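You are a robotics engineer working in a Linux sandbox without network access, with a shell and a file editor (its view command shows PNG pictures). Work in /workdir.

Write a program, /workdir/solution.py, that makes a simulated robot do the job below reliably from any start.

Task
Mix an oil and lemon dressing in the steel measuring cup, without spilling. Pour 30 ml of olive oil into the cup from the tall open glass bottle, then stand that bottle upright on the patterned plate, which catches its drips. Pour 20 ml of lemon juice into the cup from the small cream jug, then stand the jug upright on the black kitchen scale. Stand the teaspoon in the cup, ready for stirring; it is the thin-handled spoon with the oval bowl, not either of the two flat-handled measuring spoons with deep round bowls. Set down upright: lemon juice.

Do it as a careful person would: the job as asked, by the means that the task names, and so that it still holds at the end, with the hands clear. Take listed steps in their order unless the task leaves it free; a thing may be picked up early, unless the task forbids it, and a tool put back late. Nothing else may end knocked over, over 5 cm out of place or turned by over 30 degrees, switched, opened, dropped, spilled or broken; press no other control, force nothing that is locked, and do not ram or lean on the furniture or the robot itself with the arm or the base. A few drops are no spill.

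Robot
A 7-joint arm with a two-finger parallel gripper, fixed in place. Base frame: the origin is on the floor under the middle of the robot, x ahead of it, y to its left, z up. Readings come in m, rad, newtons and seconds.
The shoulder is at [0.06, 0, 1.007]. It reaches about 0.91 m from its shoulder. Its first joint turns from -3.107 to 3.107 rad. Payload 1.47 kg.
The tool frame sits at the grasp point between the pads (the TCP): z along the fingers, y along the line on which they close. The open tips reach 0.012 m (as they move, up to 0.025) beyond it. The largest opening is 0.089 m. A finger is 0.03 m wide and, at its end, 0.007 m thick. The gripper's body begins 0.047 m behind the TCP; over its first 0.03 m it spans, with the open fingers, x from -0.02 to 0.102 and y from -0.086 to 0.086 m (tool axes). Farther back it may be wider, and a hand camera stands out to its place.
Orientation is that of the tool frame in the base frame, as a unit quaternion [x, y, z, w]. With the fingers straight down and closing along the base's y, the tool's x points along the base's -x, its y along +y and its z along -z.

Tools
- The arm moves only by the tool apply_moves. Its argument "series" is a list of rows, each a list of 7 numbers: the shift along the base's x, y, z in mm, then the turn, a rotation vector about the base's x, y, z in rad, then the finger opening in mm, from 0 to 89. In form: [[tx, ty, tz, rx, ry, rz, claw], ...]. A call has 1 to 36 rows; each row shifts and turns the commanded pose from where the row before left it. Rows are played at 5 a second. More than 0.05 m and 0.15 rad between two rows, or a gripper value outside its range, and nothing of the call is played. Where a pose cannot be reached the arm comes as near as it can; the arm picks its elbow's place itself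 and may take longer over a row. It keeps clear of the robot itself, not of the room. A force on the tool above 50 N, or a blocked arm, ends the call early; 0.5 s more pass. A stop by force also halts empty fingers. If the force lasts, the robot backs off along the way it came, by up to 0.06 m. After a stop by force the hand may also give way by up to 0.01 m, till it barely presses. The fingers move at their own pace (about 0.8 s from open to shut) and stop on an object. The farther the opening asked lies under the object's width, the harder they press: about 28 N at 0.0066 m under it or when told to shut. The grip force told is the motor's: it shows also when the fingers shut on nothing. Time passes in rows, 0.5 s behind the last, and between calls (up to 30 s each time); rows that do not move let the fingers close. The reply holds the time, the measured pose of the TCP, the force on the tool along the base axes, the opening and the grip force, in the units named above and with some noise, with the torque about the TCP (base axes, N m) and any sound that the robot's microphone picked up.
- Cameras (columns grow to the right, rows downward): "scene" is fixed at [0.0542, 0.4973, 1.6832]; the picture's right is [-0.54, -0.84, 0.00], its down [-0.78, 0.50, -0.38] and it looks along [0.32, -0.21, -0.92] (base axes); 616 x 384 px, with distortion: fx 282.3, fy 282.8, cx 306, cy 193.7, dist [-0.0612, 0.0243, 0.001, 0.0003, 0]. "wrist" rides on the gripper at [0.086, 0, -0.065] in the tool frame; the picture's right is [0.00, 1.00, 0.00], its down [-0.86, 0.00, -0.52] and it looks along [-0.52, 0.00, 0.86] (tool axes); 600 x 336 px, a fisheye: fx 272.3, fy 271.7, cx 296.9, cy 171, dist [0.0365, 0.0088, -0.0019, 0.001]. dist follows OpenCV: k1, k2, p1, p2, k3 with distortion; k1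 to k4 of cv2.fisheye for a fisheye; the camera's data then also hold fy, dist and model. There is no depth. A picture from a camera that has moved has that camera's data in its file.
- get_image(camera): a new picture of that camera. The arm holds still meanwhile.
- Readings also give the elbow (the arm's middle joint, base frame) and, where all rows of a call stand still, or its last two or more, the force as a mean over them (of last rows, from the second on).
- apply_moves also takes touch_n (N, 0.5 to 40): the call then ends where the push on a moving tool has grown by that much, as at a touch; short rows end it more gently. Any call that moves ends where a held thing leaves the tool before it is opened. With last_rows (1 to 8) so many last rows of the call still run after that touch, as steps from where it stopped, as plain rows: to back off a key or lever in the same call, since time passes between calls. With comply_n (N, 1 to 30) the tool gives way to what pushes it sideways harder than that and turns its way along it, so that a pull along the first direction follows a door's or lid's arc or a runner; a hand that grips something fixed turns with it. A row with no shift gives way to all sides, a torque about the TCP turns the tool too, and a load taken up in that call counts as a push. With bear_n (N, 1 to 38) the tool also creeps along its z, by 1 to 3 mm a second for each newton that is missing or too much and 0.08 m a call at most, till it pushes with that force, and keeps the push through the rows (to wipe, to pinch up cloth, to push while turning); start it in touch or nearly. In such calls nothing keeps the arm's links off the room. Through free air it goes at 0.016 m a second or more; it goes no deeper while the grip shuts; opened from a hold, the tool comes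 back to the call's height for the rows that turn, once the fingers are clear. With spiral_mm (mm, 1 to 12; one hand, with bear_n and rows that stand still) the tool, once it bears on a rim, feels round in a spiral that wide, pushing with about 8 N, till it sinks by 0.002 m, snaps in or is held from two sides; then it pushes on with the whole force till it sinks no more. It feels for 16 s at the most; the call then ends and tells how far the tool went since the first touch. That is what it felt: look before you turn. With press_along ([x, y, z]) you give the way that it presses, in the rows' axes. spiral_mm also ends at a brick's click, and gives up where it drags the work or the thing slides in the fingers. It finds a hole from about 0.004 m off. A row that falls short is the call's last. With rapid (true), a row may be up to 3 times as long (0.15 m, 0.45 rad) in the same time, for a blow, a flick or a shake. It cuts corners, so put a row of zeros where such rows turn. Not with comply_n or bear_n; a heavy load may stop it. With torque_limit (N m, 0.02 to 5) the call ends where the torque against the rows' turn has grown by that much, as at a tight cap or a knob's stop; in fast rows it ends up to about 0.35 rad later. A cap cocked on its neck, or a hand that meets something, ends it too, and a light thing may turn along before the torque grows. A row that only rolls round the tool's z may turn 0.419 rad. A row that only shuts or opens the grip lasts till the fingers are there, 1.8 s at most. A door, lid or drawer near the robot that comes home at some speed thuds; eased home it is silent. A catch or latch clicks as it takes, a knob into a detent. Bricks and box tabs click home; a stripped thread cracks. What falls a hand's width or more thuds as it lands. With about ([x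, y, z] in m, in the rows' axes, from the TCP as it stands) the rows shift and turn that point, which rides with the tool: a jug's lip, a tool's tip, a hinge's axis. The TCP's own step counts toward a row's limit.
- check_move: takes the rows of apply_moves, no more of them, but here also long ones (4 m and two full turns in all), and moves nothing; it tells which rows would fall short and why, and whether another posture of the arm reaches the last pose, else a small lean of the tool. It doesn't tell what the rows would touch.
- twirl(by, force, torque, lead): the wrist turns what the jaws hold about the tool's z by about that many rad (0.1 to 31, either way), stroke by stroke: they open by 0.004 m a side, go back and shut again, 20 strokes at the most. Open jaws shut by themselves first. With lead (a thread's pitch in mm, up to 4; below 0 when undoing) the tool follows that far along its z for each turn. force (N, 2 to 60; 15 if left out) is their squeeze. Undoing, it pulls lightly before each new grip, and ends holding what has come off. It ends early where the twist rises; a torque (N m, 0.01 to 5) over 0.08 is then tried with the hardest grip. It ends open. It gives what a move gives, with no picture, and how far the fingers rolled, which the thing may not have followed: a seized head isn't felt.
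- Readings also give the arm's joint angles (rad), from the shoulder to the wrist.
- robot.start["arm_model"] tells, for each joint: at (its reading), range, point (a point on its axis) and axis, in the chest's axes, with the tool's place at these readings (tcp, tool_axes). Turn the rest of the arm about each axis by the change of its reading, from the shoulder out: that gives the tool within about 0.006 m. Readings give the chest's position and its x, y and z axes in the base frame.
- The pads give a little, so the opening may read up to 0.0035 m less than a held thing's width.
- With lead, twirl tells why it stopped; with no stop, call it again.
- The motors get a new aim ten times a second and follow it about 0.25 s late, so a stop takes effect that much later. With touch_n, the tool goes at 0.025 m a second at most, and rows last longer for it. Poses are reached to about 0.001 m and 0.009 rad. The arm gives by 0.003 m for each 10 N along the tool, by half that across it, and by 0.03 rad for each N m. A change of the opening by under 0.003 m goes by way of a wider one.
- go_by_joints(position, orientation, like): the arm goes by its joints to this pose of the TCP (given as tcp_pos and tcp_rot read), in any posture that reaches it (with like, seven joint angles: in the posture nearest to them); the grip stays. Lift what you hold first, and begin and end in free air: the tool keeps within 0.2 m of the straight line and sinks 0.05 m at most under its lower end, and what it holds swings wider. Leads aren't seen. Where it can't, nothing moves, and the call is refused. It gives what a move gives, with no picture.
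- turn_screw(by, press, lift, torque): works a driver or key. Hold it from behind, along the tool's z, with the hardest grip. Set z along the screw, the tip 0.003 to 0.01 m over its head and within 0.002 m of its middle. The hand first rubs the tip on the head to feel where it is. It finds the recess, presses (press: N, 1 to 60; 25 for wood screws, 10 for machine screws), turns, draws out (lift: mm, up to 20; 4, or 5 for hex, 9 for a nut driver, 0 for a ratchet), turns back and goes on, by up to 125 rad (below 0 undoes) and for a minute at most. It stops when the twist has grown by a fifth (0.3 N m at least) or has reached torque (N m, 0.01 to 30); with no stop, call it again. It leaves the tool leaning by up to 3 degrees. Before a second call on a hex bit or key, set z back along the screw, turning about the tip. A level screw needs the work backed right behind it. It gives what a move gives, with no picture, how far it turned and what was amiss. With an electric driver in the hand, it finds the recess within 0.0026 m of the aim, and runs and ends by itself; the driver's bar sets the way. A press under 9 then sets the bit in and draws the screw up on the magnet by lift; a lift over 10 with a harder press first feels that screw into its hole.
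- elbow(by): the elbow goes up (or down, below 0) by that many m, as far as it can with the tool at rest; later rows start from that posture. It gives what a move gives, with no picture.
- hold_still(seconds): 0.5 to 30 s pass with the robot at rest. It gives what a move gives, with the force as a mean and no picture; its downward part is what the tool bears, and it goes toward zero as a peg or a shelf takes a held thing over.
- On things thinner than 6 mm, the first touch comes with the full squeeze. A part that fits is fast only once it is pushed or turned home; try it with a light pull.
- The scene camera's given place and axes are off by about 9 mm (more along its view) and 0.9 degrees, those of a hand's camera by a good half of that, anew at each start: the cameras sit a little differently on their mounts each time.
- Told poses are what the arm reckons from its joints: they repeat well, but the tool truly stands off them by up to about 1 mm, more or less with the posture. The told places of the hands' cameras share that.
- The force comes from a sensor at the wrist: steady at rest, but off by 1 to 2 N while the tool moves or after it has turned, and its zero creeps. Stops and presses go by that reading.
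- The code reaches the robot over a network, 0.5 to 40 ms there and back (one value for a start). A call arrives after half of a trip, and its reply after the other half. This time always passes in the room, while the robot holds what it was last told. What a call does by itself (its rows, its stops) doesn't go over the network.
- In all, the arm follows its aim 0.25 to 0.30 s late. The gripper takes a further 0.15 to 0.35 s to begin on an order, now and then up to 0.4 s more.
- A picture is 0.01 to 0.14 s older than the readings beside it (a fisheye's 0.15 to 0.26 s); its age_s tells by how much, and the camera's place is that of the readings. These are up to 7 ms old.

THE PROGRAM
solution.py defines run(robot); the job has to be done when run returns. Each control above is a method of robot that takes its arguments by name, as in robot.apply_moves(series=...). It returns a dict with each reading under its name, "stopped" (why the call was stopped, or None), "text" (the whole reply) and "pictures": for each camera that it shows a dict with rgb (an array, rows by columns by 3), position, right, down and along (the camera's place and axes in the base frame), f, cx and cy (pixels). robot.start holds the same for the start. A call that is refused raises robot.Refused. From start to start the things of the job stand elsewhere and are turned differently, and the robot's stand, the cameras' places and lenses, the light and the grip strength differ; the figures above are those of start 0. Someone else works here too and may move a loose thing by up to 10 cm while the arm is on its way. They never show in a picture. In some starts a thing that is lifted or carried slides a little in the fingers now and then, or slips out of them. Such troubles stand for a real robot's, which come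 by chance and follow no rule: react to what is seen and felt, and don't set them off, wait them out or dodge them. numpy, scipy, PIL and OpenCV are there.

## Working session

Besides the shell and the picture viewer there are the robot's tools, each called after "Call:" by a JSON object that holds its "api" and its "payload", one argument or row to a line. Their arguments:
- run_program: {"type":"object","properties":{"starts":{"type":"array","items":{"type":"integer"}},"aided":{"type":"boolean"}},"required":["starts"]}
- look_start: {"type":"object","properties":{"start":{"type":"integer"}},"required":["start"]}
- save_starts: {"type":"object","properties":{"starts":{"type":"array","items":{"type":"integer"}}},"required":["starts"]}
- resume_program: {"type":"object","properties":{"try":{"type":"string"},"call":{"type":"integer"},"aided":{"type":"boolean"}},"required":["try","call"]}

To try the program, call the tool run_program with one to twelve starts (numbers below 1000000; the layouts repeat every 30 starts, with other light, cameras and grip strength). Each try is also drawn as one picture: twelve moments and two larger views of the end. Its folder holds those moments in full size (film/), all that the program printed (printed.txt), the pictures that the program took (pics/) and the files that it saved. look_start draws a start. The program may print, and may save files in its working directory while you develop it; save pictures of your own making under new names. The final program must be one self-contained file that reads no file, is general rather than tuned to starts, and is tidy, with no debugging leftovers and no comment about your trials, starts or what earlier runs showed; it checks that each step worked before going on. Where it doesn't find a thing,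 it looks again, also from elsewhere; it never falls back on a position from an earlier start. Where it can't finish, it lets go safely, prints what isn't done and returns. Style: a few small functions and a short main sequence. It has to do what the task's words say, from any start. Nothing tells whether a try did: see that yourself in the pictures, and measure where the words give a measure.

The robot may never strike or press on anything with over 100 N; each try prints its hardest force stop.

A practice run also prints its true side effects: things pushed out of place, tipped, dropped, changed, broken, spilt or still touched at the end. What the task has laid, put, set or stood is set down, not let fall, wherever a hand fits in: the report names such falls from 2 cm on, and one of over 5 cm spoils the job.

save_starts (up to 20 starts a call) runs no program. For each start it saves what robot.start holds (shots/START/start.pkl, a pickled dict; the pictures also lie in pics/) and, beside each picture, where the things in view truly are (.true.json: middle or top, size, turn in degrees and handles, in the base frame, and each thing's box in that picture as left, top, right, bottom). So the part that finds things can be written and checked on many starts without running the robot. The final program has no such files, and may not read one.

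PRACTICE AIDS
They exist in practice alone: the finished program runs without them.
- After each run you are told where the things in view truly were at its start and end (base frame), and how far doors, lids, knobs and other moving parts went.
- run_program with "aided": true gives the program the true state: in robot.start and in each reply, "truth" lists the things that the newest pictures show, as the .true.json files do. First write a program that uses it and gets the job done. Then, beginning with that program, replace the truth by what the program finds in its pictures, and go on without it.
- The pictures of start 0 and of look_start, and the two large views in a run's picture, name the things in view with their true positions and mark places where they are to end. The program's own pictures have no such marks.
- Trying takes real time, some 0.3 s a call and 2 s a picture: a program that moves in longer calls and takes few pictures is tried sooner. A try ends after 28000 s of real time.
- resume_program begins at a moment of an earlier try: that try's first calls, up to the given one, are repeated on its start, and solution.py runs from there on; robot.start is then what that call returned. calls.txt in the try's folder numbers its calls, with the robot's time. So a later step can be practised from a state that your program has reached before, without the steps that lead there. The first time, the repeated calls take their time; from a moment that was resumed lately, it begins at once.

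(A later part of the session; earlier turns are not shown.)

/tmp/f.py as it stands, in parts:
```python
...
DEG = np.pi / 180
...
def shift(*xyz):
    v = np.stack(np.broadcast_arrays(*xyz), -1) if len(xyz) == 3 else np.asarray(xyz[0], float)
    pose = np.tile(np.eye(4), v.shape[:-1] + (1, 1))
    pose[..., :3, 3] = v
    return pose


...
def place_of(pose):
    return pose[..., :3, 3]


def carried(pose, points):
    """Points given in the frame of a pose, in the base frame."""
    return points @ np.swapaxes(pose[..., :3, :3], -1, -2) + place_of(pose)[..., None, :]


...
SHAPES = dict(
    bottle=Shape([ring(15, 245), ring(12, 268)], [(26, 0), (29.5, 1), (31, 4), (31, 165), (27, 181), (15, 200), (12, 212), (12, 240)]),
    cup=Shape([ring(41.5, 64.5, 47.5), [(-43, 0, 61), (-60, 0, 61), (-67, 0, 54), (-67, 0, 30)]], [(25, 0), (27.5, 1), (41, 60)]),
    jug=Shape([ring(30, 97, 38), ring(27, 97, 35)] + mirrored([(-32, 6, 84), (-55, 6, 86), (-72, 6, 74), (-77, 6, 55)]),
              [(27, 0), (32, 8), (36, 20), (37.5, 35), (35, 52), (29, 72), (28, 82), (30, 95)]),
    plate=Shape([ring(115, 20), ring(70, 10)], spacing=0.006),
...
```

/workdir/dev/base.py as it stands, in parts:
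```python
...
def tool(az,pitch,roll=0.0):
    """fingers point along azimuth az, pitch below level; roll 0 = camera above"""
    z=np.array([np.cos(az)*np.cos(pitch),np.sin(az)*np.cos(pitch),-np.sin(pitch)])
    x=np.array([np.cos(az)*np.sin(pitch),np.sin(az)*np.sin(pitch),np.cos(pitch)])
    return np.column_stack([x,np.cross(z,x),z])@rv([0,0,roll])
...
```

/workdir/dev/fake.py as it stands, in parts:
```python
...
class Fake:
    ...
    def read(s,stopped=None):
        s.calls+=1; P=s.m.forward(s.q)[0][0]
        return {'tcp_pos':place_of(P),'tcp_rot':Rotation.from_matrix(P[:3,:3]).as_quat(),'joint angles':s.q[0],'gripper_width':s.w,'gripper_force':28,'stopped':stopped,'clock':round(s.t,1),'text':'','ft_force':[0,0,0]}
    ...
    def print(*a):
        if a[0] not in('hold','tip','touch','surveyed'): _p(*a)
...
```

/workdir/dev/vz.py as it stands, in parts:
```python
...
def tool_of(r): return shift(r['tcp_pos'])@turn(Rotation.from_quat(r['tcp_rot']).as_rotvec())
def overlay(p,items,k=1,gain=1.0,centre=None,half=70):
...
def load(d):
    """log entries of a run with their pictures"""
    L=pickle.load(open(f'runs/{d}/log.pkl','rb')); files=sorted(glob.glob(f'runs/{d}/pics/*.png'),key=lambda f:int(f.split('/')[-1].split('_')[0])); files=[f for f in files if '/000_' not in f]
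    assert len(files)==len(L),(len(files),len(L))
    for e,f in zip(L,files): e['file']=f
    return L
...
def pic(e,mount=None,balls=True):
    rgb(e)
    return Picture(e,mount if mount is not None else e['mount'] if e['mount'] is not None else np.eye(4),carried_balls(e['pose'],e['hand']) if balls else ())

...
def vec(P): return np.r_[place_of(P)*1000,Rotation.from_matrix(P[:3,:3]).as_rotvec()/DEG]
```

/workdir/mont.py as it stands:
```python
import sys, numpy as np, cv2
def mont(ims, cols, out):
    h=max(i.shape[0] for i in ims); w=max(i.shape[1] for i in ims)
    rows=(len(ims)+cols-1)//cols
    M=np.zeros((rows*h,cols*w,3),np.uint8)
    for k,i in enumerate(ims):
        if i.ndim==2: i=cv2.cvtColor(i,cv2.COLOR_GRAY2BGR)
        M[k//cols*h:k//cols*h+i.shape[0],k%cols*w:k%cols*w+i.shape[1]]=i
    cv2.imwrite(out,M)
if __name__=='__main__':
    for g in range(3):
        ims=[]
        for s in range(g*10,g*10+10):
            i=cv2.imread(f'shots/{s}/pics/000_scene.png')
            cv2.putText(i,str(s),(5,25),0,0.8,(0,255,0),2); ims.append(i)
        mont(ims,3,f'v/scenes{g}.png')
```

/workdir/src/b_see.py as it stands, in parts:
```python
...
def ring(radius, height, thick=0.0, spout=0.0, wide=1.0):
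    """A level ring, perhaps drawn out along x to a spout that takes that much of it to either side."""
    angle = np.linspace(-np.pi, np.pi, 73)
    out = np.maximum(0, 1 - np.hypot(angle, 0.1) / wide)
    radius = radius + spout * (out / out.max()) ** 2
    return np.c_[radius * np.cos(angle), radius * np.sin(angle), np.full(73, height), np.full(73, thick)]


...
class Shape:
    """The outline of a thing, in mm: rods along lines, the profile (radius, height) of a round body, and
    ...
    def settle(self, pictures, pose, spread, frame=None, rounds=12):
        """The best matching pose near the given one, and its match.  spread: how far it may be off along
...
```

View /workdir/v/s.png

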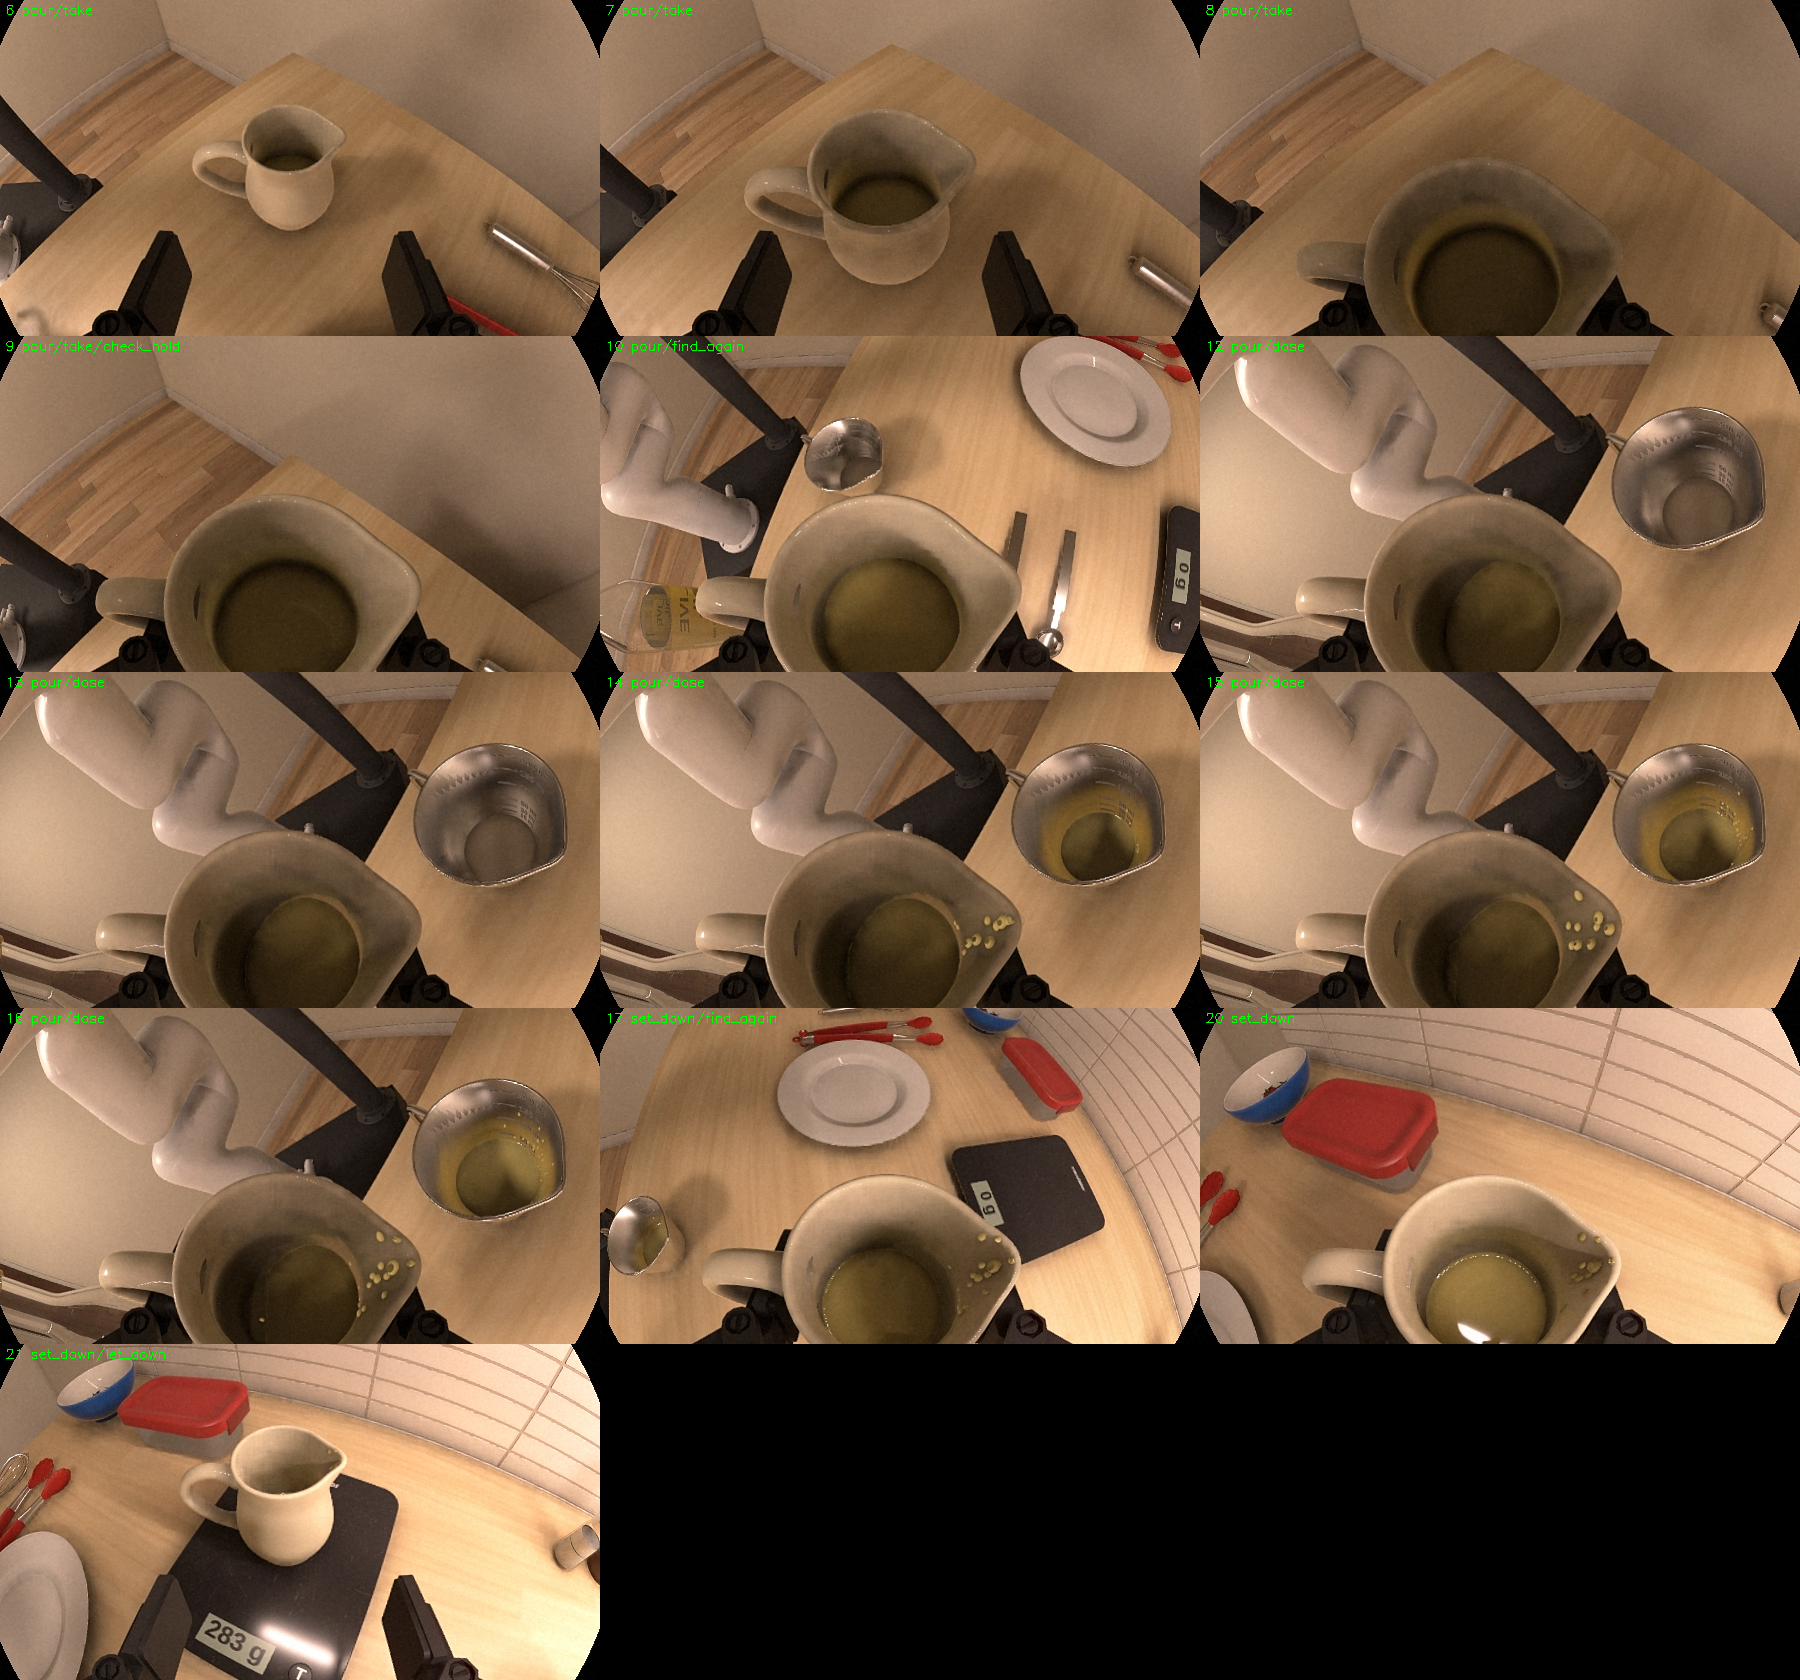

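```bash
cd /workdir && cat > dev/t_ih.py <<'E'
exec(open('/workdir/dev/vz.py').read())
DB=pickle.load(open('dev/db.pkl','rb')); name=sys.argv[1]
N=dict(bottle='olive oil bottle',jug='lemon juice jug',spoon='teaspoon'); C=dict(bottle=(0,0,0.134),jug=(-0.0186,0,0.05),spoon=(-0.0477,0,0.007))
HELD=dict(SHAPES,jug=Shape([ring(30.6,99.2,0,8.5,0.75),[(-42,0,88.3,6.5),(-52,0,85.9,6),(-63.8,0,79,5.7),(-69.5,0,68,5.7),(-68.4,0,55,5.7)]],spacing=0.0015))
SP=dict(jug=[.0002,.0002,.004,.05,.05,.03],bottle=[.0002,.0002,.006,.04,.04,0],spoon=[.004,.001,.003,.02,.08,.02])
ims=[]
for d in sys.argv[2:]:
    g=None; print(d)
    for e in DB[d]:
        if e['held']!=name or e['cam']!='wrist' or 'turn_jug' in e['tag']: continue
        T=[t for t in e['truth'] if t['name']==N[name]]; tool=tool_of(e['read'])
        p=pic(e,balls=False); t=time.time()
        if g is None:
            g=e['grip']; R=[HELD[name].settle([p],tool@inv(g),[.001,.001,.0005,.002,.002,.02],None,15) for _ in range(2)]
            g0=inv(R[0][0])@tool
        else:
            P=tool@inv(g); R=[HELD[name].settle([p],P,SP[name],P@shift(0,0,g[2,3]),15) for _ in range(2)]
        P,m=max(R,key=lambda r:r[1]); g=inv(P)@tool
        print('  %-14s m %s'%(e['tag'][-14:],np.round([r[1] for r in R],2)),'tcp',(place_of(g)*1000).round(1),'rot',vec(g0@inv(g))[3:].round(1),'rep %.1fmm %.1fd'%(norm(vec(inv(R[0][0])@R[1][0])[:3]),norm(vec(inv(R[0][0])@R[1][0])[3:])),end=' ')
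        print('err',((carried(P,np.array([C[name]]))[0]-T[0]['centre'])*1000).round(0),'tilt %.1f'%(np.arccos(P[2,2])/DEG),T[0]['tilt'],'w %.1f'%(e['read']['gripper_width']*1000)) if T else print()
        ims.append(overlay(p,[(HELD[name],P,(0,255,0))],.7))
mont(ims[:28],4,'v/s.png')
E
OMP_NUM_THREADS=1 python3 dev/t_ih.py jug 011_start1 011_start3 011_start7 011_start9 011_start15 011_start22 011_start27; cat /tmp/tid.txt
```

```text
011_start1
  pour/take      m [0.39 0.39] tcp [ 0.9  0.5 58.9] rot [ 0.  0. -0.] rep 0.0mm 0.0d err [-2. -0. -0.] tilt 0.1 0 w 73.6
  ake/check_hold m [0.37 0.39] tcp [ 0.9  0.5 58.9] rot [0.3 0.6 0.1] rep 0.4mm 0.3d err [-2. -0.  1.] tilt 0.8 0 w 73.6
  our/find_again m [0.38 0.33] tcp [ 1.   0.6 58.3] rot [1.5 0.2 0.3] rep 0.5mm 0.4d err [-1.  1.  0.] tilt 9.5 8 w 73.6
  pour/dose      m [0.37 0.39] tcp [ 1.   1.  57.9] rot [ 0.9  2.8 -1. ] rep 1.5mm 1.8d err [ 0. -0.  2.] tilt 50.1 47 w 73.6
  pour/dose      m [0.35 0.41] tcp [ 1.   1.3 58. ] rot [ 1.3  2.6 -1.2] rep 1.5mm 1.9d err [0. 0. 2.] tilt 50.0 47 w 73.6
  pour/dose      m [0.47 0.34] tcp [ 0.8  1.7 57.8] rot [ 0.8  1.7 -1.1] rep 1.0mm 1.7d err [0. 1. 2.] tilt 48.9 47 w 73.6
  pour/dose      m [0.27 0.4 ] tcp [ 0.7  1.5 57.9] rot [ 0.6  2.6 -1.1] rep 2.3mm 2.5d err [ 0. -0.  3.] tilt 49.8 47 w 73.6
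  pour/dose      m [0.39 0.44] tcp [ 0.6  1.6 58.2] rot [ 0.7  1.7 -0.1] rep 0.8mm 0.5d err [-1. -1.  2.] tilt 49.2 47 w 73.2
  own/find_again m [0.37 0.31] tcp [ 0.3  1.4 60. ] rot [ 1.9  4.1 -1.8] rep 1.3mm 1.0d err [-2. -0. -1.] tilt 22.7 18 w 73.2
  set_down       m [0.4 0.4] tcp [ 0.4  1.9 60.9] rot [-0.6  3.9 -1.2] rep 2.1mm 2.0d err [-2. -1. -1.] tilt 4.0 0 w 73.2
011_start3
  pour/take      m [0.37 0.38] tcp [ 0.3  0.6 58.5] rot [-0.   0.2 -0. ] rep 0.2mm 0.2d err [ 0. -0.  1.] tilt 0.4 0 w 72.7
  ake/check_hold m [0.42 0.39] tcp [ 0.2  0.7 59.1] rot [ 0.3  0.3 -0.1] rep 1.1mm 0.8d err [ 0. -0.  0.] tilt 0.6 0 w 72.7
  our/find_again m [0.45 0.45] tcp [ 0.3  0.5 58.7] rot [ 0.   1.  -0.1] rep 1.1mm 0.7d err [-1. -1.  1.] tilt 19.6 19 w 72.7
  pour/dose      m [0.48 0.51] tcp [ 0.2  0.2 58.5] rot [ 0.3  1.2 -0.3] rep 0.6mm 0.5d err [-1.  0.  2.] tilt 45.9 45 w 72.7
  pour/dose      m [0.44 0.52] tcp [ 0.2  0.1 58.8] rot [ 0.8  1.1 -0. ] rep 0.7mm 0.8d err [-1. -0.  1.] tilt 46.1 45 w 72.7
  pour/dose      m [0.55 0.52] tcp [ 0.6  0.2 58.7] rot [ 0.9  1.8 -0. ] rep 1.8mm 1.2d err [-1. -0.  2.] tilt 46.6 45 w 72.7
  pour/dose      m [0.47 0.53] tcp [ 0.4  0.2 58.4] rot [0.7 1.7 0.1] rep 1.6mm 1.2d err [-1.  1.  2.] tilt 46.4 45 w 72.7
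  pour/dose      m [0.48 0.49] tcp [ 0.1  0.3 61.7] rot [1.2 4.7 0.4] rep 0.3mm 0.2d err [-2. -0.  2.] tilt 49.6 47 w 71.6
  own/find_again m [0.32 0.4 ] tcp [ 0.2  0.3 64.8] rot [0.  7.  0.2] rep 0.5mm 1.0d err [-3.  0.  0.] tilt 6.2 11 w 70.7
  set_down       m [0.46 0.38] tcp [ 0.3  0.2 65.5] rot [-0.6  5.5 -0.7] rep 1.7mm 1.4d err [-1.  1.  0.] tilt 5.2 6 w 70.7
011_start7
  pour/take      m [0.36 0.34] tcp [-0.1 -1.2 59.9] rot [ 0. -0.  0.] rep 0.2mm 0.3d err [-0.  1. -0.] tilt 0.3 0 w 72.9
  ake/check_hold m [0.51 0.49] tcp [ 0.2 -1.5 63.5] rot [-1.8  4.6 -2.2] rep 1.3mm 0.8d err [-2.  1.  2.] tilt 5.1 4 w 71.1
  our/find_again m [0.47 0.45] tcp [ 0.5 -1.5 63.3] rot [-1.3  5.1 -1.8] rep 0.8mm 0.6d err [-0.  2.  2.] tilt 14.6 15 w 71.1
  pour/dose      m [0.47 0.46] tcp [ 0.4 -1.5 63.4] rot [-0.2  6.4 -1.9] rep 0.8mm 0.6d err [2. 1. 3.] tilt 53.3 50 w 71.1
  pour/dose      m [0.41 0.47] tcp [-0.2 -1.7 65.2] rot [-4.   7.7 -3.3] rep 1.7mm 1.1d err [1. 0. 2.] tilt 55.3 52 w 70.5
  pour/dose      m [0.5  0.52] tcp [-0.3 -1.6 64.7] rot [-3.9  7.5 -2.4] rep 0.5mm 1.3d err [ 2. -0.  2.] tilt 55.1 52 w 70.5
  pour/dose      m [0.58 0.54] tcp [-0.3 -1.7 65.2] rot [-3.4  6.8 -2.9] rep 0.6mm 0.6d err [2. 0. 2.] tilt 54.2 52 w 70.5
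  pour/dose      m [0.41 0.39] tcp [-0.8 -1.6 66.2] rot [-9.   8.  -5.1] rep 2.1mm 2.8d err [0. 1. 2.] tilt 56.9 54 w 69.9
  own/find_again m [0.36 0.34] tcp [-0.7 -1.5 66. ] rot [-8.6  7.8 -1.4] rep 0.7mm 3.2d err [1. 3. 3.] tilt 25.2 24 w 69.9
  set_down       m [0.44 0.43] tcp [-0.4 -1.2 67.6] rot [-9.2  8.4 -4.9] rep 1.0mm 1.2d err [3. 4. 2.] tilt 12.7 10 w 69.9
011_start9
  pour/take      m [0.48 0.48] tcp [ 0.4  1.7 58.8] rot [0.2 0.2 0.1] rep 0.4mm 0.3d err [2. 1. 0.] tilt 0.1 0 w 73.1
  ake/check_hold m [0.53 0.45] tcp [ 0.4  1.7 58.6] rot [-0.6 -0.7  0.2] rep 0.8mm 1.3d err [1. 1. 1.] tilt 1.4 0 w 73.1
  our/find_again m [0.28 0.28] tcp [ 0.4  1.6 60.3] rot [-1.5  0.   0.5] rep 0.9mm 0.6d err [ 1. -1. -1.] tilt 16.1 16 w 73.1
  pour/dose      m [0.54 0.53] tcp [ 0.2  1.7 58.1] rot [ 0.6  1.9 -0.9] rep 0.8mm 0.9d err [ 2. -0.  2.] tilt 45.7 44 w 73.1
  pour/dose      m [0.44 0.47] tcp [ 0.1  1.6 57.7] rot [-0.7  1.9 -0.7] rep 1.0mm 0.6d err [ 1. -1.  2.] tilt 45.5 44 w 73.1
  pour/dose      m [0.36 0.4 ] tcp [ 0.1  1.3 62.4] rot [-1.6  3.2 -0. ] rep 1.2mm 0.6d err [ 1. -2.  2.] tilt 46.3 45 w 71.6
  pour/dose      m [0.43 0.28] tcp [-0.   1.6 62.7] rot [-3.2  2.8 -0.1] rep 1.8mm 1.1d err [ 2. -3.  2.] tilt 45.7 45 w 71.6
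  pour/dose      m [0.48 0.4 ] tcp [ 0.3  1.4 62. ] rot [-0.   5.5 -2. ] rep 4.7mm 4.9d err [ 2. -1.  3.] tilt 49.0 45 w 71.6
  own/find_again m [0.34 0.32] tcp [ 0.2  1.2 65.7] rot [1.4 6.3 0.2] rep 2.1mm 1.6d err [ 2. -4.  1.] tilt 9.2 9 w 70.9
  set_down       m [0.38 0.28] tcp [-0.   1.3 69.1] rot [ 7.3  9.8 -0. ] rep 6.8mm 5.5d err [ 3. -4. -0.] tilt 11.9 7 w 70.6
011_start15
  pour/take      m [0.34 0.34] tcp [ 0.1 -0.2 58.6] rot [ 0. -0.  0.] rep 0.1mm 0.2d err [-0. -1.  1.] tilt 0.3 0 w 72.8
  ake/check_hold m [0.22 0.29] tcp [-0.   0.1 59.3] rot [-0.7 -0.6 -0.1] rep 1.4mm 0.9d err [-0. -0. -0.] tilt 1.2 0 w 72.8
  our/find_again m [0.28 0.3 ] tcp [ 0.1  0.1 66. ] rot [1.8 3.1 0.8] rep 1.1mm 1.7d err [-1. -1. -1.] tilt 19.1 20 w 70.8
  pour/dose      m [0.52 0.43] tcp [-0.3 -0.1 63.5] rot [ 1.9  4.4 -2.3] rep 2.3mm 1.5d err [ 0. -0.  2.] tilt 45.0 44 w 70.8
  pour/dose      m [0.35 0.31] tcp [-0.4  0.  66.8] rot [ 3.9  7.3 -3.9] rep 1.5mm 1.8d err [-1.  0.  2.] tilt 48.1 46 w 70.0
  pour/dose      m [0.44 0.38] tcp [-0.6  0.1 64.4] rot [ 9.1  5.5 -5.5] rep 1.3mm 0.7d err [1. 0. 3.] tilt 47.0 46 w 69.5
  pour/dose      m [0.37 0.45] tcp [-0.7  0.2 64.7] rot [ 9.   4.7 -4.7] rep 1.5mm 0.9d err [1. 0. 2.] tilt 46.4 46 w 69.5
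  pour/dose      m [0.4  0.37] tcp [-1.2  0.1 65.1] rot [11.4  5.1 -5.5] rep 1.7mm 1.7d err [2. 0. 2.] tilt 46.9 47 w 69.5
  own/find_again m [0.37 0.32] tcp [-1.1  0.1 66.2] rot [13.6  4.4 -5.7] rep 0.7mm 1.5d err [-1.  2.  2.] tilt 22.6 21 w 69.5
  set_down       m [0.39 0.39] tcp [-1.   0.1 67.1] rot [12.9  4.9 -4.6] rep 0.4mm 0.2d err [-2.  1.  0.] tilt 13.7 12 w 69.5
011_start22
  pour/take      m [0.47 0.47] tcp [ 0.5  0.2 58.7] rot [ 0.  0. -0.] rep 0.1mm 0.1d err [ 0. -0. -0.] tilt 0.1 0 w 73.3
  ake/check_hold m [0.33 0.35] tcp [ 0.6  0.2 58.9] rot [ 0.5 -0.  -0.3] rep 0.8mm 0.5d err [ 1. -0. -0.] tilt 0.4 0 w 73.3
  our/find_again m [0.4 0.4] tcp [ 0.2  0.2 62.3] rot [-2.5  2.9  2.1] rep 0.8mm 0.5d err [ 2. -2.  0.] tilt 4.4 4 w 71.6
  pour/dose      m [0.39 0.49] tcp [-0.6  0.7 62.5] rot [-1.5  5.  -0.6] rep 2.7mm 2.9d err [ 1. -1.  2.] tilt 50.1 49 w 70.7
  pour/dose      m [0.39 0.47] tcp [-0.8  0.4 64.2] rot [3.1 6.7 0.4] rep 1.7mm 1.6d err [ 1. -0.  2.] tilt 51.6 50 w 70.4
  pour/dose      m [0.41 0.26] tcp [-0.7  0.5 64.4] rot [2.2 5.6 0.9] rep 1.0mm 0.4d err [ 1. -2.  1.] tilt 50.8 50 w 70.4
  pour/dose      m [0.42 0.41] tcp [-0.8  0.5 63.6] rot [3.4 5.6 2.7] rep 2.4mm 1.7d err [ 2. -1.  2.] tilt 50.6 50 w 70.4
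  pour/dose      m [0.35 0.37] tcp [-0.7  0.4 63.7] rot [1.9 6.7 2.4] rep 1.9mm 1.7d err [ 1. -2.  2.] tilt 51.8 50 w 70.4
  own/find_again m [0.32 0.35] tcp [-0.9  0.2 68.4] rot [2.5 5.  4.2] rep 4.3mm 3.4d err [ 2. -2. -3.] tilt 23.0 25 w 70.4
  set_down       m [0.35 0.35] tcp [-1.   0.2 68.1] rot [6.3 4.8 3.9] rep 1.1mm 1.2d err [ 2. -1. -2.] tilt 8.1 9 w 70.0
011_start27
  pour/take      m [0.41 0.41] tcp [ 0.8  0.2 58.8] rot [-0. -0.  0.] rep 0.3mm 0.2d err [-1. -1.  0.] tilt 0.2 0 w 73.3
  ake/check_hold m [0.37 0.39] tcp [ 0.8  0.3 58.8] rot [0.4 0.7 0. ] rep 0.5mm 0.3d err [-0. -2.  1.] tilt 1.1 0 w 73.3
  our/find_again m [0.3  0.38] tcp [ 0.8  0.5 58.4] rot [-0.  -0.3  0.4] rep 0.7mm 0.1d err [-1. -1. -0.] tilt 9.6 10 w 73.3
  pour/dose      m [0.39 0.4 ] tcp [ 0.9  0.3 60. ] rot [-0.2  1.   0.6] rep 1.8mm 0.7d err [-2. -1.  1.] tilt 46.9 46 w 73.3
  pour/dose      m [0.43 0.38] tcp [ 0.9  0.3 57.7] rot [ 0.5  1.  -0.1] rep 1.0mm 0.8d err [-0. -1.  2.] tilt 46.9 46 w 73.3
  pour/dose      m [0.39 0.4 ] tcp [ 1.1  0.  60.3] rot [0.4 0.9 0.8] rep 1.7mm 0.5d err [-3. -0.  1.] tilt 46.5 45 w 73.3
  pour/dose      m [0.25 0.43] tcp [ 0.8  0.2 66.4] rot [ 5.5  7.1 -1.3] rep 8.2mm 7.3d err [-2.  0.  3.] tilt 53.7 50 w 70.0
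  pour/dose      m [0.44 0.44] tcp [ 0.7  0.2 66.5] rot [ 5.   7.4 -2.3] rep 0.0mm 0.1d err [-2. -1.  3.] tilt 53.8 50 w 70.0
  own/find_again m [0.2  0.36] tcp [ 0.5  0.4 65.6] rot [15.8  6.8 -4.5] rep 13.1mm 11.6d err [-2.  1.  3.] tilt 26.7 23 w 69.3
  set_down       m [0.38 0.35] tcp [ 0.1  0.5 66.1] rot [15.5  6.8 -4.6] rep 0.5mm 0.3d err [-3.  0.  2.] tilt 16.9 14 w 69.3
009_start2 scale 0.51 1mm -0d | bowl 0.54 1mm  | aim [-0.39 -0.09 -0.09] | plate 0.52 3mm  | jug 0.24 3mm -1d | cup 0.43 1mm 3d | salt 0.28 5mm  | bottle 0.36 0mm  | spoon 0.32 !!(0.32)636mm -166d 21s
```

```bash
cd /workdir && cat > /tmp/a.py <<'E'
exec(open('/workdir/dev/vz.py').read())
DB=pickle.load(open('dev/db.pkl','rb'))
E=[e for e in DB['011_start1'] if e['held']=='jug' and e['cam']=='wrist']
ims=[]
for e in [E[i] for i in (0,1,2,3,5,9)]:
    p=pic(e,balls=False); im=cv2.resize(np.clip(e['rgb'][140:,70:450,::-1]*1.3,0,255).astype('u1'),None,fx=2.3,fy=2.3,interpolation=cv2.INTER_CUBIC)
    for x in range(0,im.shape[1],50):
        for y in range(0,im.shape[0],50): cv2.circle(im,(x,y),1,(0,0,255),-1)
    ims.append(im)
mont(ims,2,'v/s.png')
E
python3 /tmp/a.py; cat /tmp/tid.txt
```

```text
009_start2 scale 0.51 1mm -0d | bowl 0.54 1mm  | aim [-0.39 -0.09 -0.09] | plate 0.52 3mm  | jug 0.24 3mm -1d | cup 0.43 1mm 3d | salt 0.28 5mm  | bottle 0.36 0mm  | spoon 0.32 !!(0.32)636mm -166d 21s
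009_start3 scale 0.61 4mm 0d | bowl 0.45 2mm  | aim [-0.26  0.22 -0.05] | plate 0.58 2mm  | jug 0.42 2mm 1d | cup 0.51 0mm 1d | salt 0.30 2mm  | bottle 0.26 !!(0.10)739mm  | spoon 0.45 2mm 1d 18s
```

View /workdir/v/s.png

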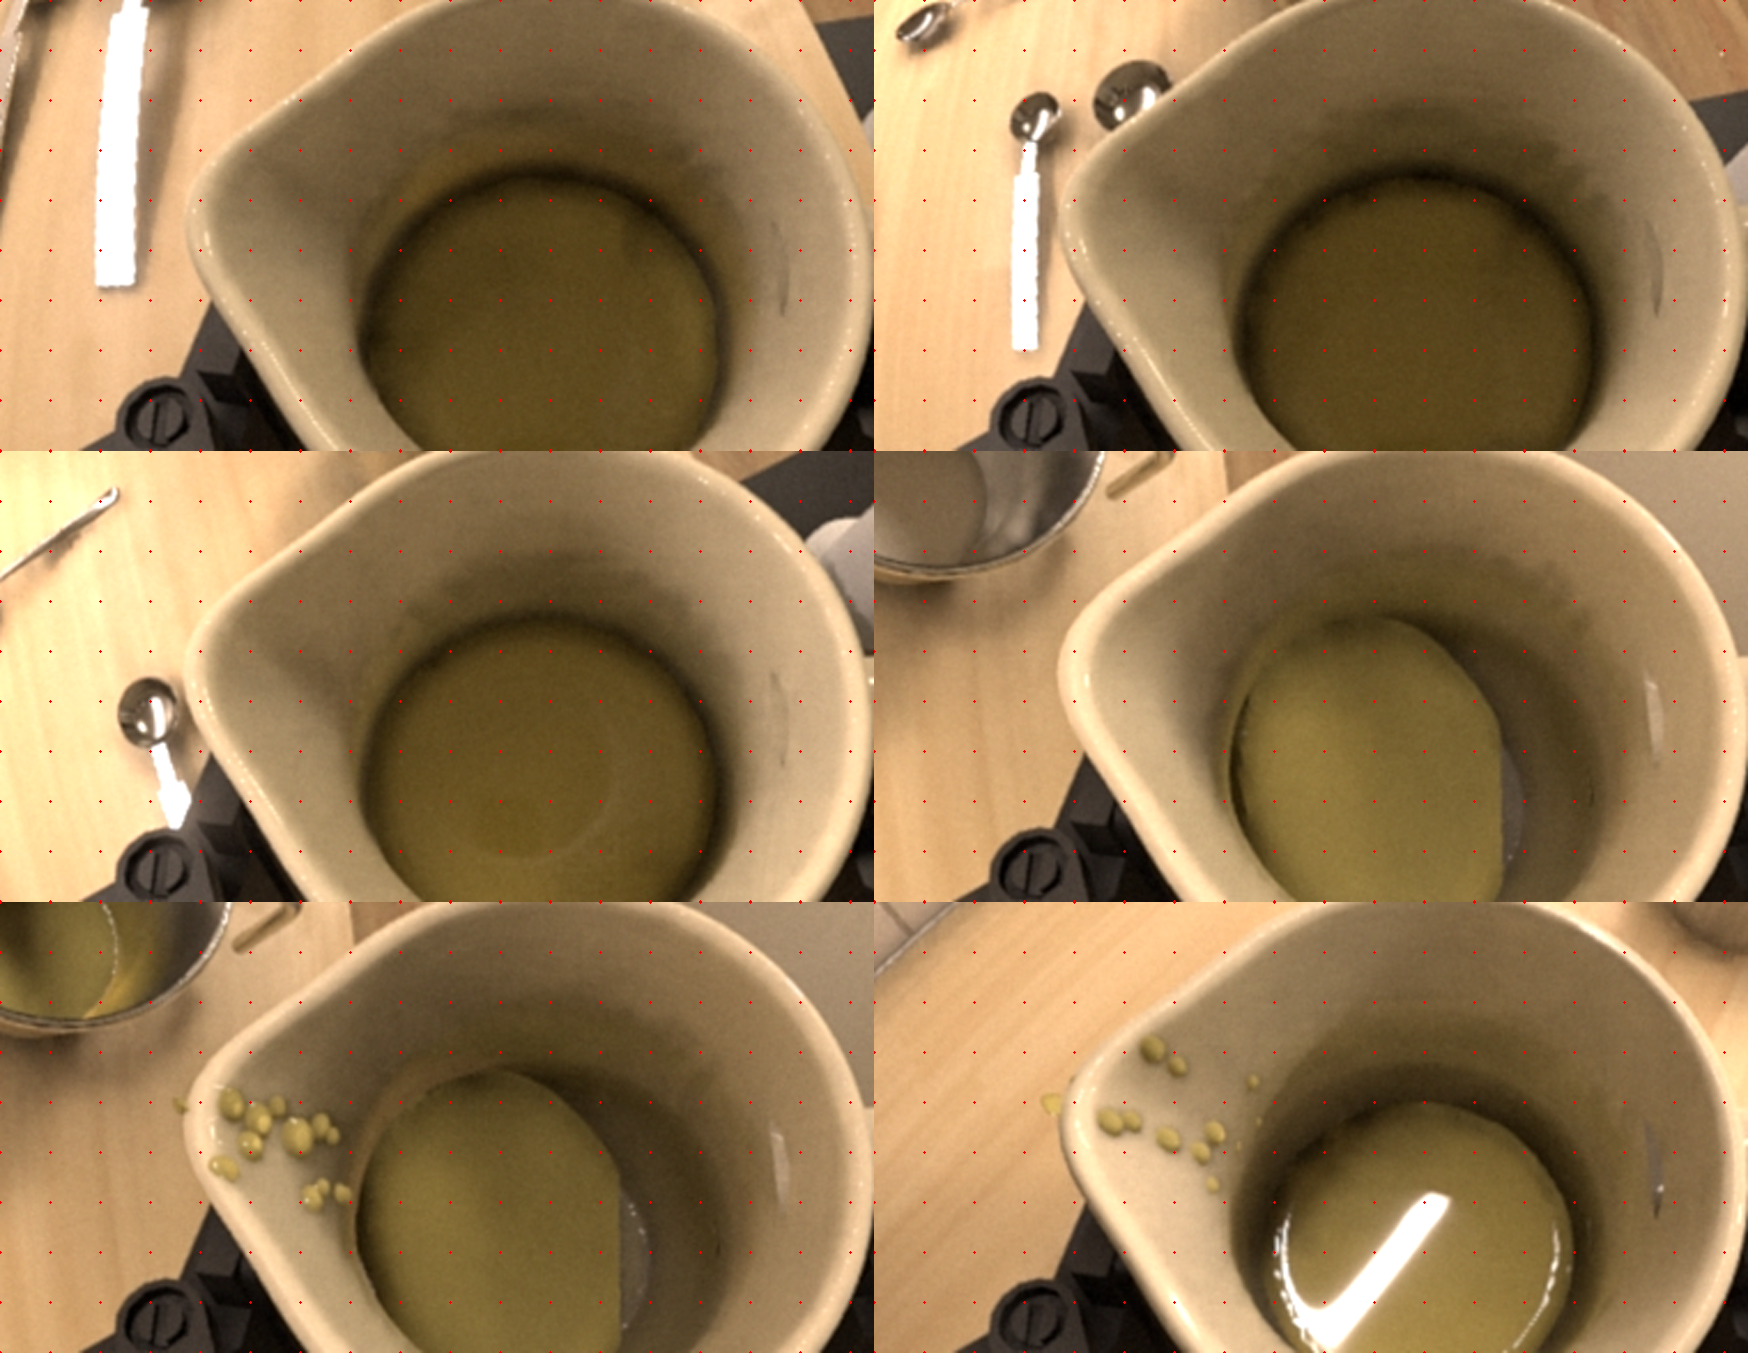

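```bash
cd /workdir && cat > /tmp/a.py <<'E'
exec(open('/workdir/dev/vz.py').read())
DB=pickle.load(open('dev/db.pkl','rb')); name='jug'
H=[(-42,0,88.3,6.5),(-52,0,85.9,6),(-63.8,0,79,5.7),(-69.5,0,68,5.7),(-68.4,0,55,5.7)]
V=dict(base=Shape([ring(30.6,99.2,0,8.5,0.75),H],spacing=0.0015),
 bare=Shape([ring(30.6,99.2,0,8.5,0.75),H],bare=[ring(31.7,99.2,0,8.5,0.75)],spacing=0.0015),
 rod=Shape([ring(29.4,98.6,1.05,8.5,0.75),H],spacing=0.001),
 rodbare=Shape([ring(29.4,98.6,1.05,8.5,0.75),H],bare=[ring(31.8,99.2,0,8.5,0.75)],spacing=0.001),
 old=SHAPES['jug'])
D={}
for d in ['011_start%d'%s for s in (1,3,4,7,9,15,22,27)]:
    D[d]=[(e,pic(e,balls=False)) for e in DB[d] if e['held']==name and e['cam']=='wrist' and 'turn_jug' not in e['tag']]
    for e,p in D[d]: p.colour=None; e.pop('rgb'); p.edges=[x.astype('c8') for x in p.edges]
def test(sh,n=3,rounds=14,sp=[.0001,.0001,.003,.05,.04,.03]):
    out=[]; t=time.time()
    for d in D:
        g=None
        for e,p in D[d]:
            T=[t for t in e['truth'] if t['name']=='lemon juice jug']; tool=tool_of(e['read'])
            if g is None:
                g=e['grip']; R=[sh.settle([p],tool@inv(g),[.001,.001,.0005,.002,.002,.02],None,rounds) for _ in range(2)]
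            else:
                P=tool@inv(g); R=[sh.settle([p],P,sp,P@shift(0,0,g[2,3]),rounds) for _ in range(n)]
            P,m=max(R,key=lambda r:r[1]); g=inv(P)@tool
            if T: out.append([*((carried(P,np.array([(-0.0186,0,0.05)]))[0]-T[0]['centre'])*1000),np.arccos(P[2,2])/DEG-T[0]['tilt'],m,'dose' in e['tag']])
    out=np.array(out); o=out[out[:,5]>0]
    return 'all rms %s | dose mean %s sd %s max %.1f t %.0f'%(np.sqrt((out[:,:5]**2).mean(0)).round(2),o[:,:5].mean(0).round(2),o[:,:4].std(0).round(2),np.abs(o[:,3]).max(),time.time()-t)
for k,sh in V.items(): print(k,test(sh),flush=True)
E
OMP_NUM_THREADS=1 python3 /tmp/a.py; cat /tmp/tid.txt
```

```text
base all rms [1.44 1.36 2.1  2.23 0.46] | dose mean [ 0.31 -0.32  2.44  2.41  0.49] sd [1.11 0.99 0.89 0.99] max 4.2 t 12
bare all rms [1.24 1.24 2.1  2.03 0.42] | dose mean [ 0.48 -0.26  2.48  2.08  0.45] sd [0.88 0.71 0.96 1.12] max 4.3 t 20
rod all rms [1.54 1.34 2.6  2.22 0.3 ] | dose mean [ 0.94 -0.18  2.91  2.35  0.32] sd [1.08 0.94 1.   1.29] max 5.5 t 16
rodbare all rms [1.5  1.27 2.88 2.26 0.24] | dose mean [ 0.88 -0.39  2.98  1.24  0.26] sd [1.05 0.79 0.94 2.36] max 5.3 t 27
old all rms [1.34 1.12 2.69 2.09 0.22] | dose mean [1.1  0.05 2.73 0.89 0.23] sd [1.04 1.05 0.98 2.12] max 3.8 t 18
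009_start2 scale 0.51 1mm -0d | bowl 0.54 1mm  | aim [-0.39 -0.09 -0.09] | plate 0.52 3mm  | jug 0.24 3mm -1d | cup 0.43 1mm 3d | salt 0.28 5mm  | bottle 0.36 0mm  | spoon 0.32 !!(0.32)636mm -166d 21s
009_start3 scale 0.61 4mm 0d | bowl 0.45 2mm  | aim [-0.26  0.22 -0.05] | plate 0.58 2mm  | jug 0.42 2mm 1d | cup 0.51 0mm 1d | salt 0.30 2mm  | bottle 0.26 !!(0.10)739mm  | spoon 0.45 2mm 1d 18s
009_start4 scale 0.55 4mm 0d | bowl 0.52 2mm  | aim [-0.25  0.23 -0.22] | plate 0.57 2mm  | jug 0.27 2mm 2d | cup 0.42 1mm 3d | salt 0.28 5mm  | bottle 0.30 3mm  | spoon 0.42 4mm 1d 17s
009_start5 scale 0.68 1mm -0d | bowl 0.60 2mm  | aim [-0.09  0.05  0.03] | plate 0.57 1mm  | jug 0.30 1mm -0d | cup 0.38 2mm -1d | salt 0.29 4mm  | bottle 0.29 1mm  | spoon 0.35 1mm 0d 18s
009_start7 scale 0.54 3mm 0d | bowl 0.66 2mm  | aim [-0.29 -0.11  0.16] | plate 0.49 3mm  | jug 0.27 1mm 0d | cup 0.31 3mm 1d | salt 0.32 2mm  | bottle 0.52 3mm  | spoon 0.34 2mm 0d 20s
009_start9 scale 0.67 0mm -0d | bowl 0.56 1mm  | aim [-0.17  0.09 -0.06] | plate 0.62 0mm  | jug 0.29 0mm 1d | cup 0.52 2mm 170d | salt 0.29 1mm  | bottle 0.30 4mm  | spoon 0.36 2mm -0d 20s
009_start10 scale 0.53 6mm 0d | bowl 0.50 5mm  | aim [-0.28  0.41  0.36] | plate 0.51 2mm  | jug 0.19 5mm -146d | cup 0.42 1mm -4d | salt 0.27 4mm  | bottle 0.27 !!(0.30)593mm  | spoon 0.32 !!(0.30)396mm 92d 23s
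009_start11 scale 0.56 2mm 0d | bowl 0.60 2mm  | aim [-0.15  0.1  -0.12] | plate 0.53 2mm  | jug 0.42 3mm 115d | cup 0.49 1mm 156d | salt 0.31 3mm  | bottle 0.33 !!(0.21)575mm  | spoon 0.41 1mm -1d 21s
```

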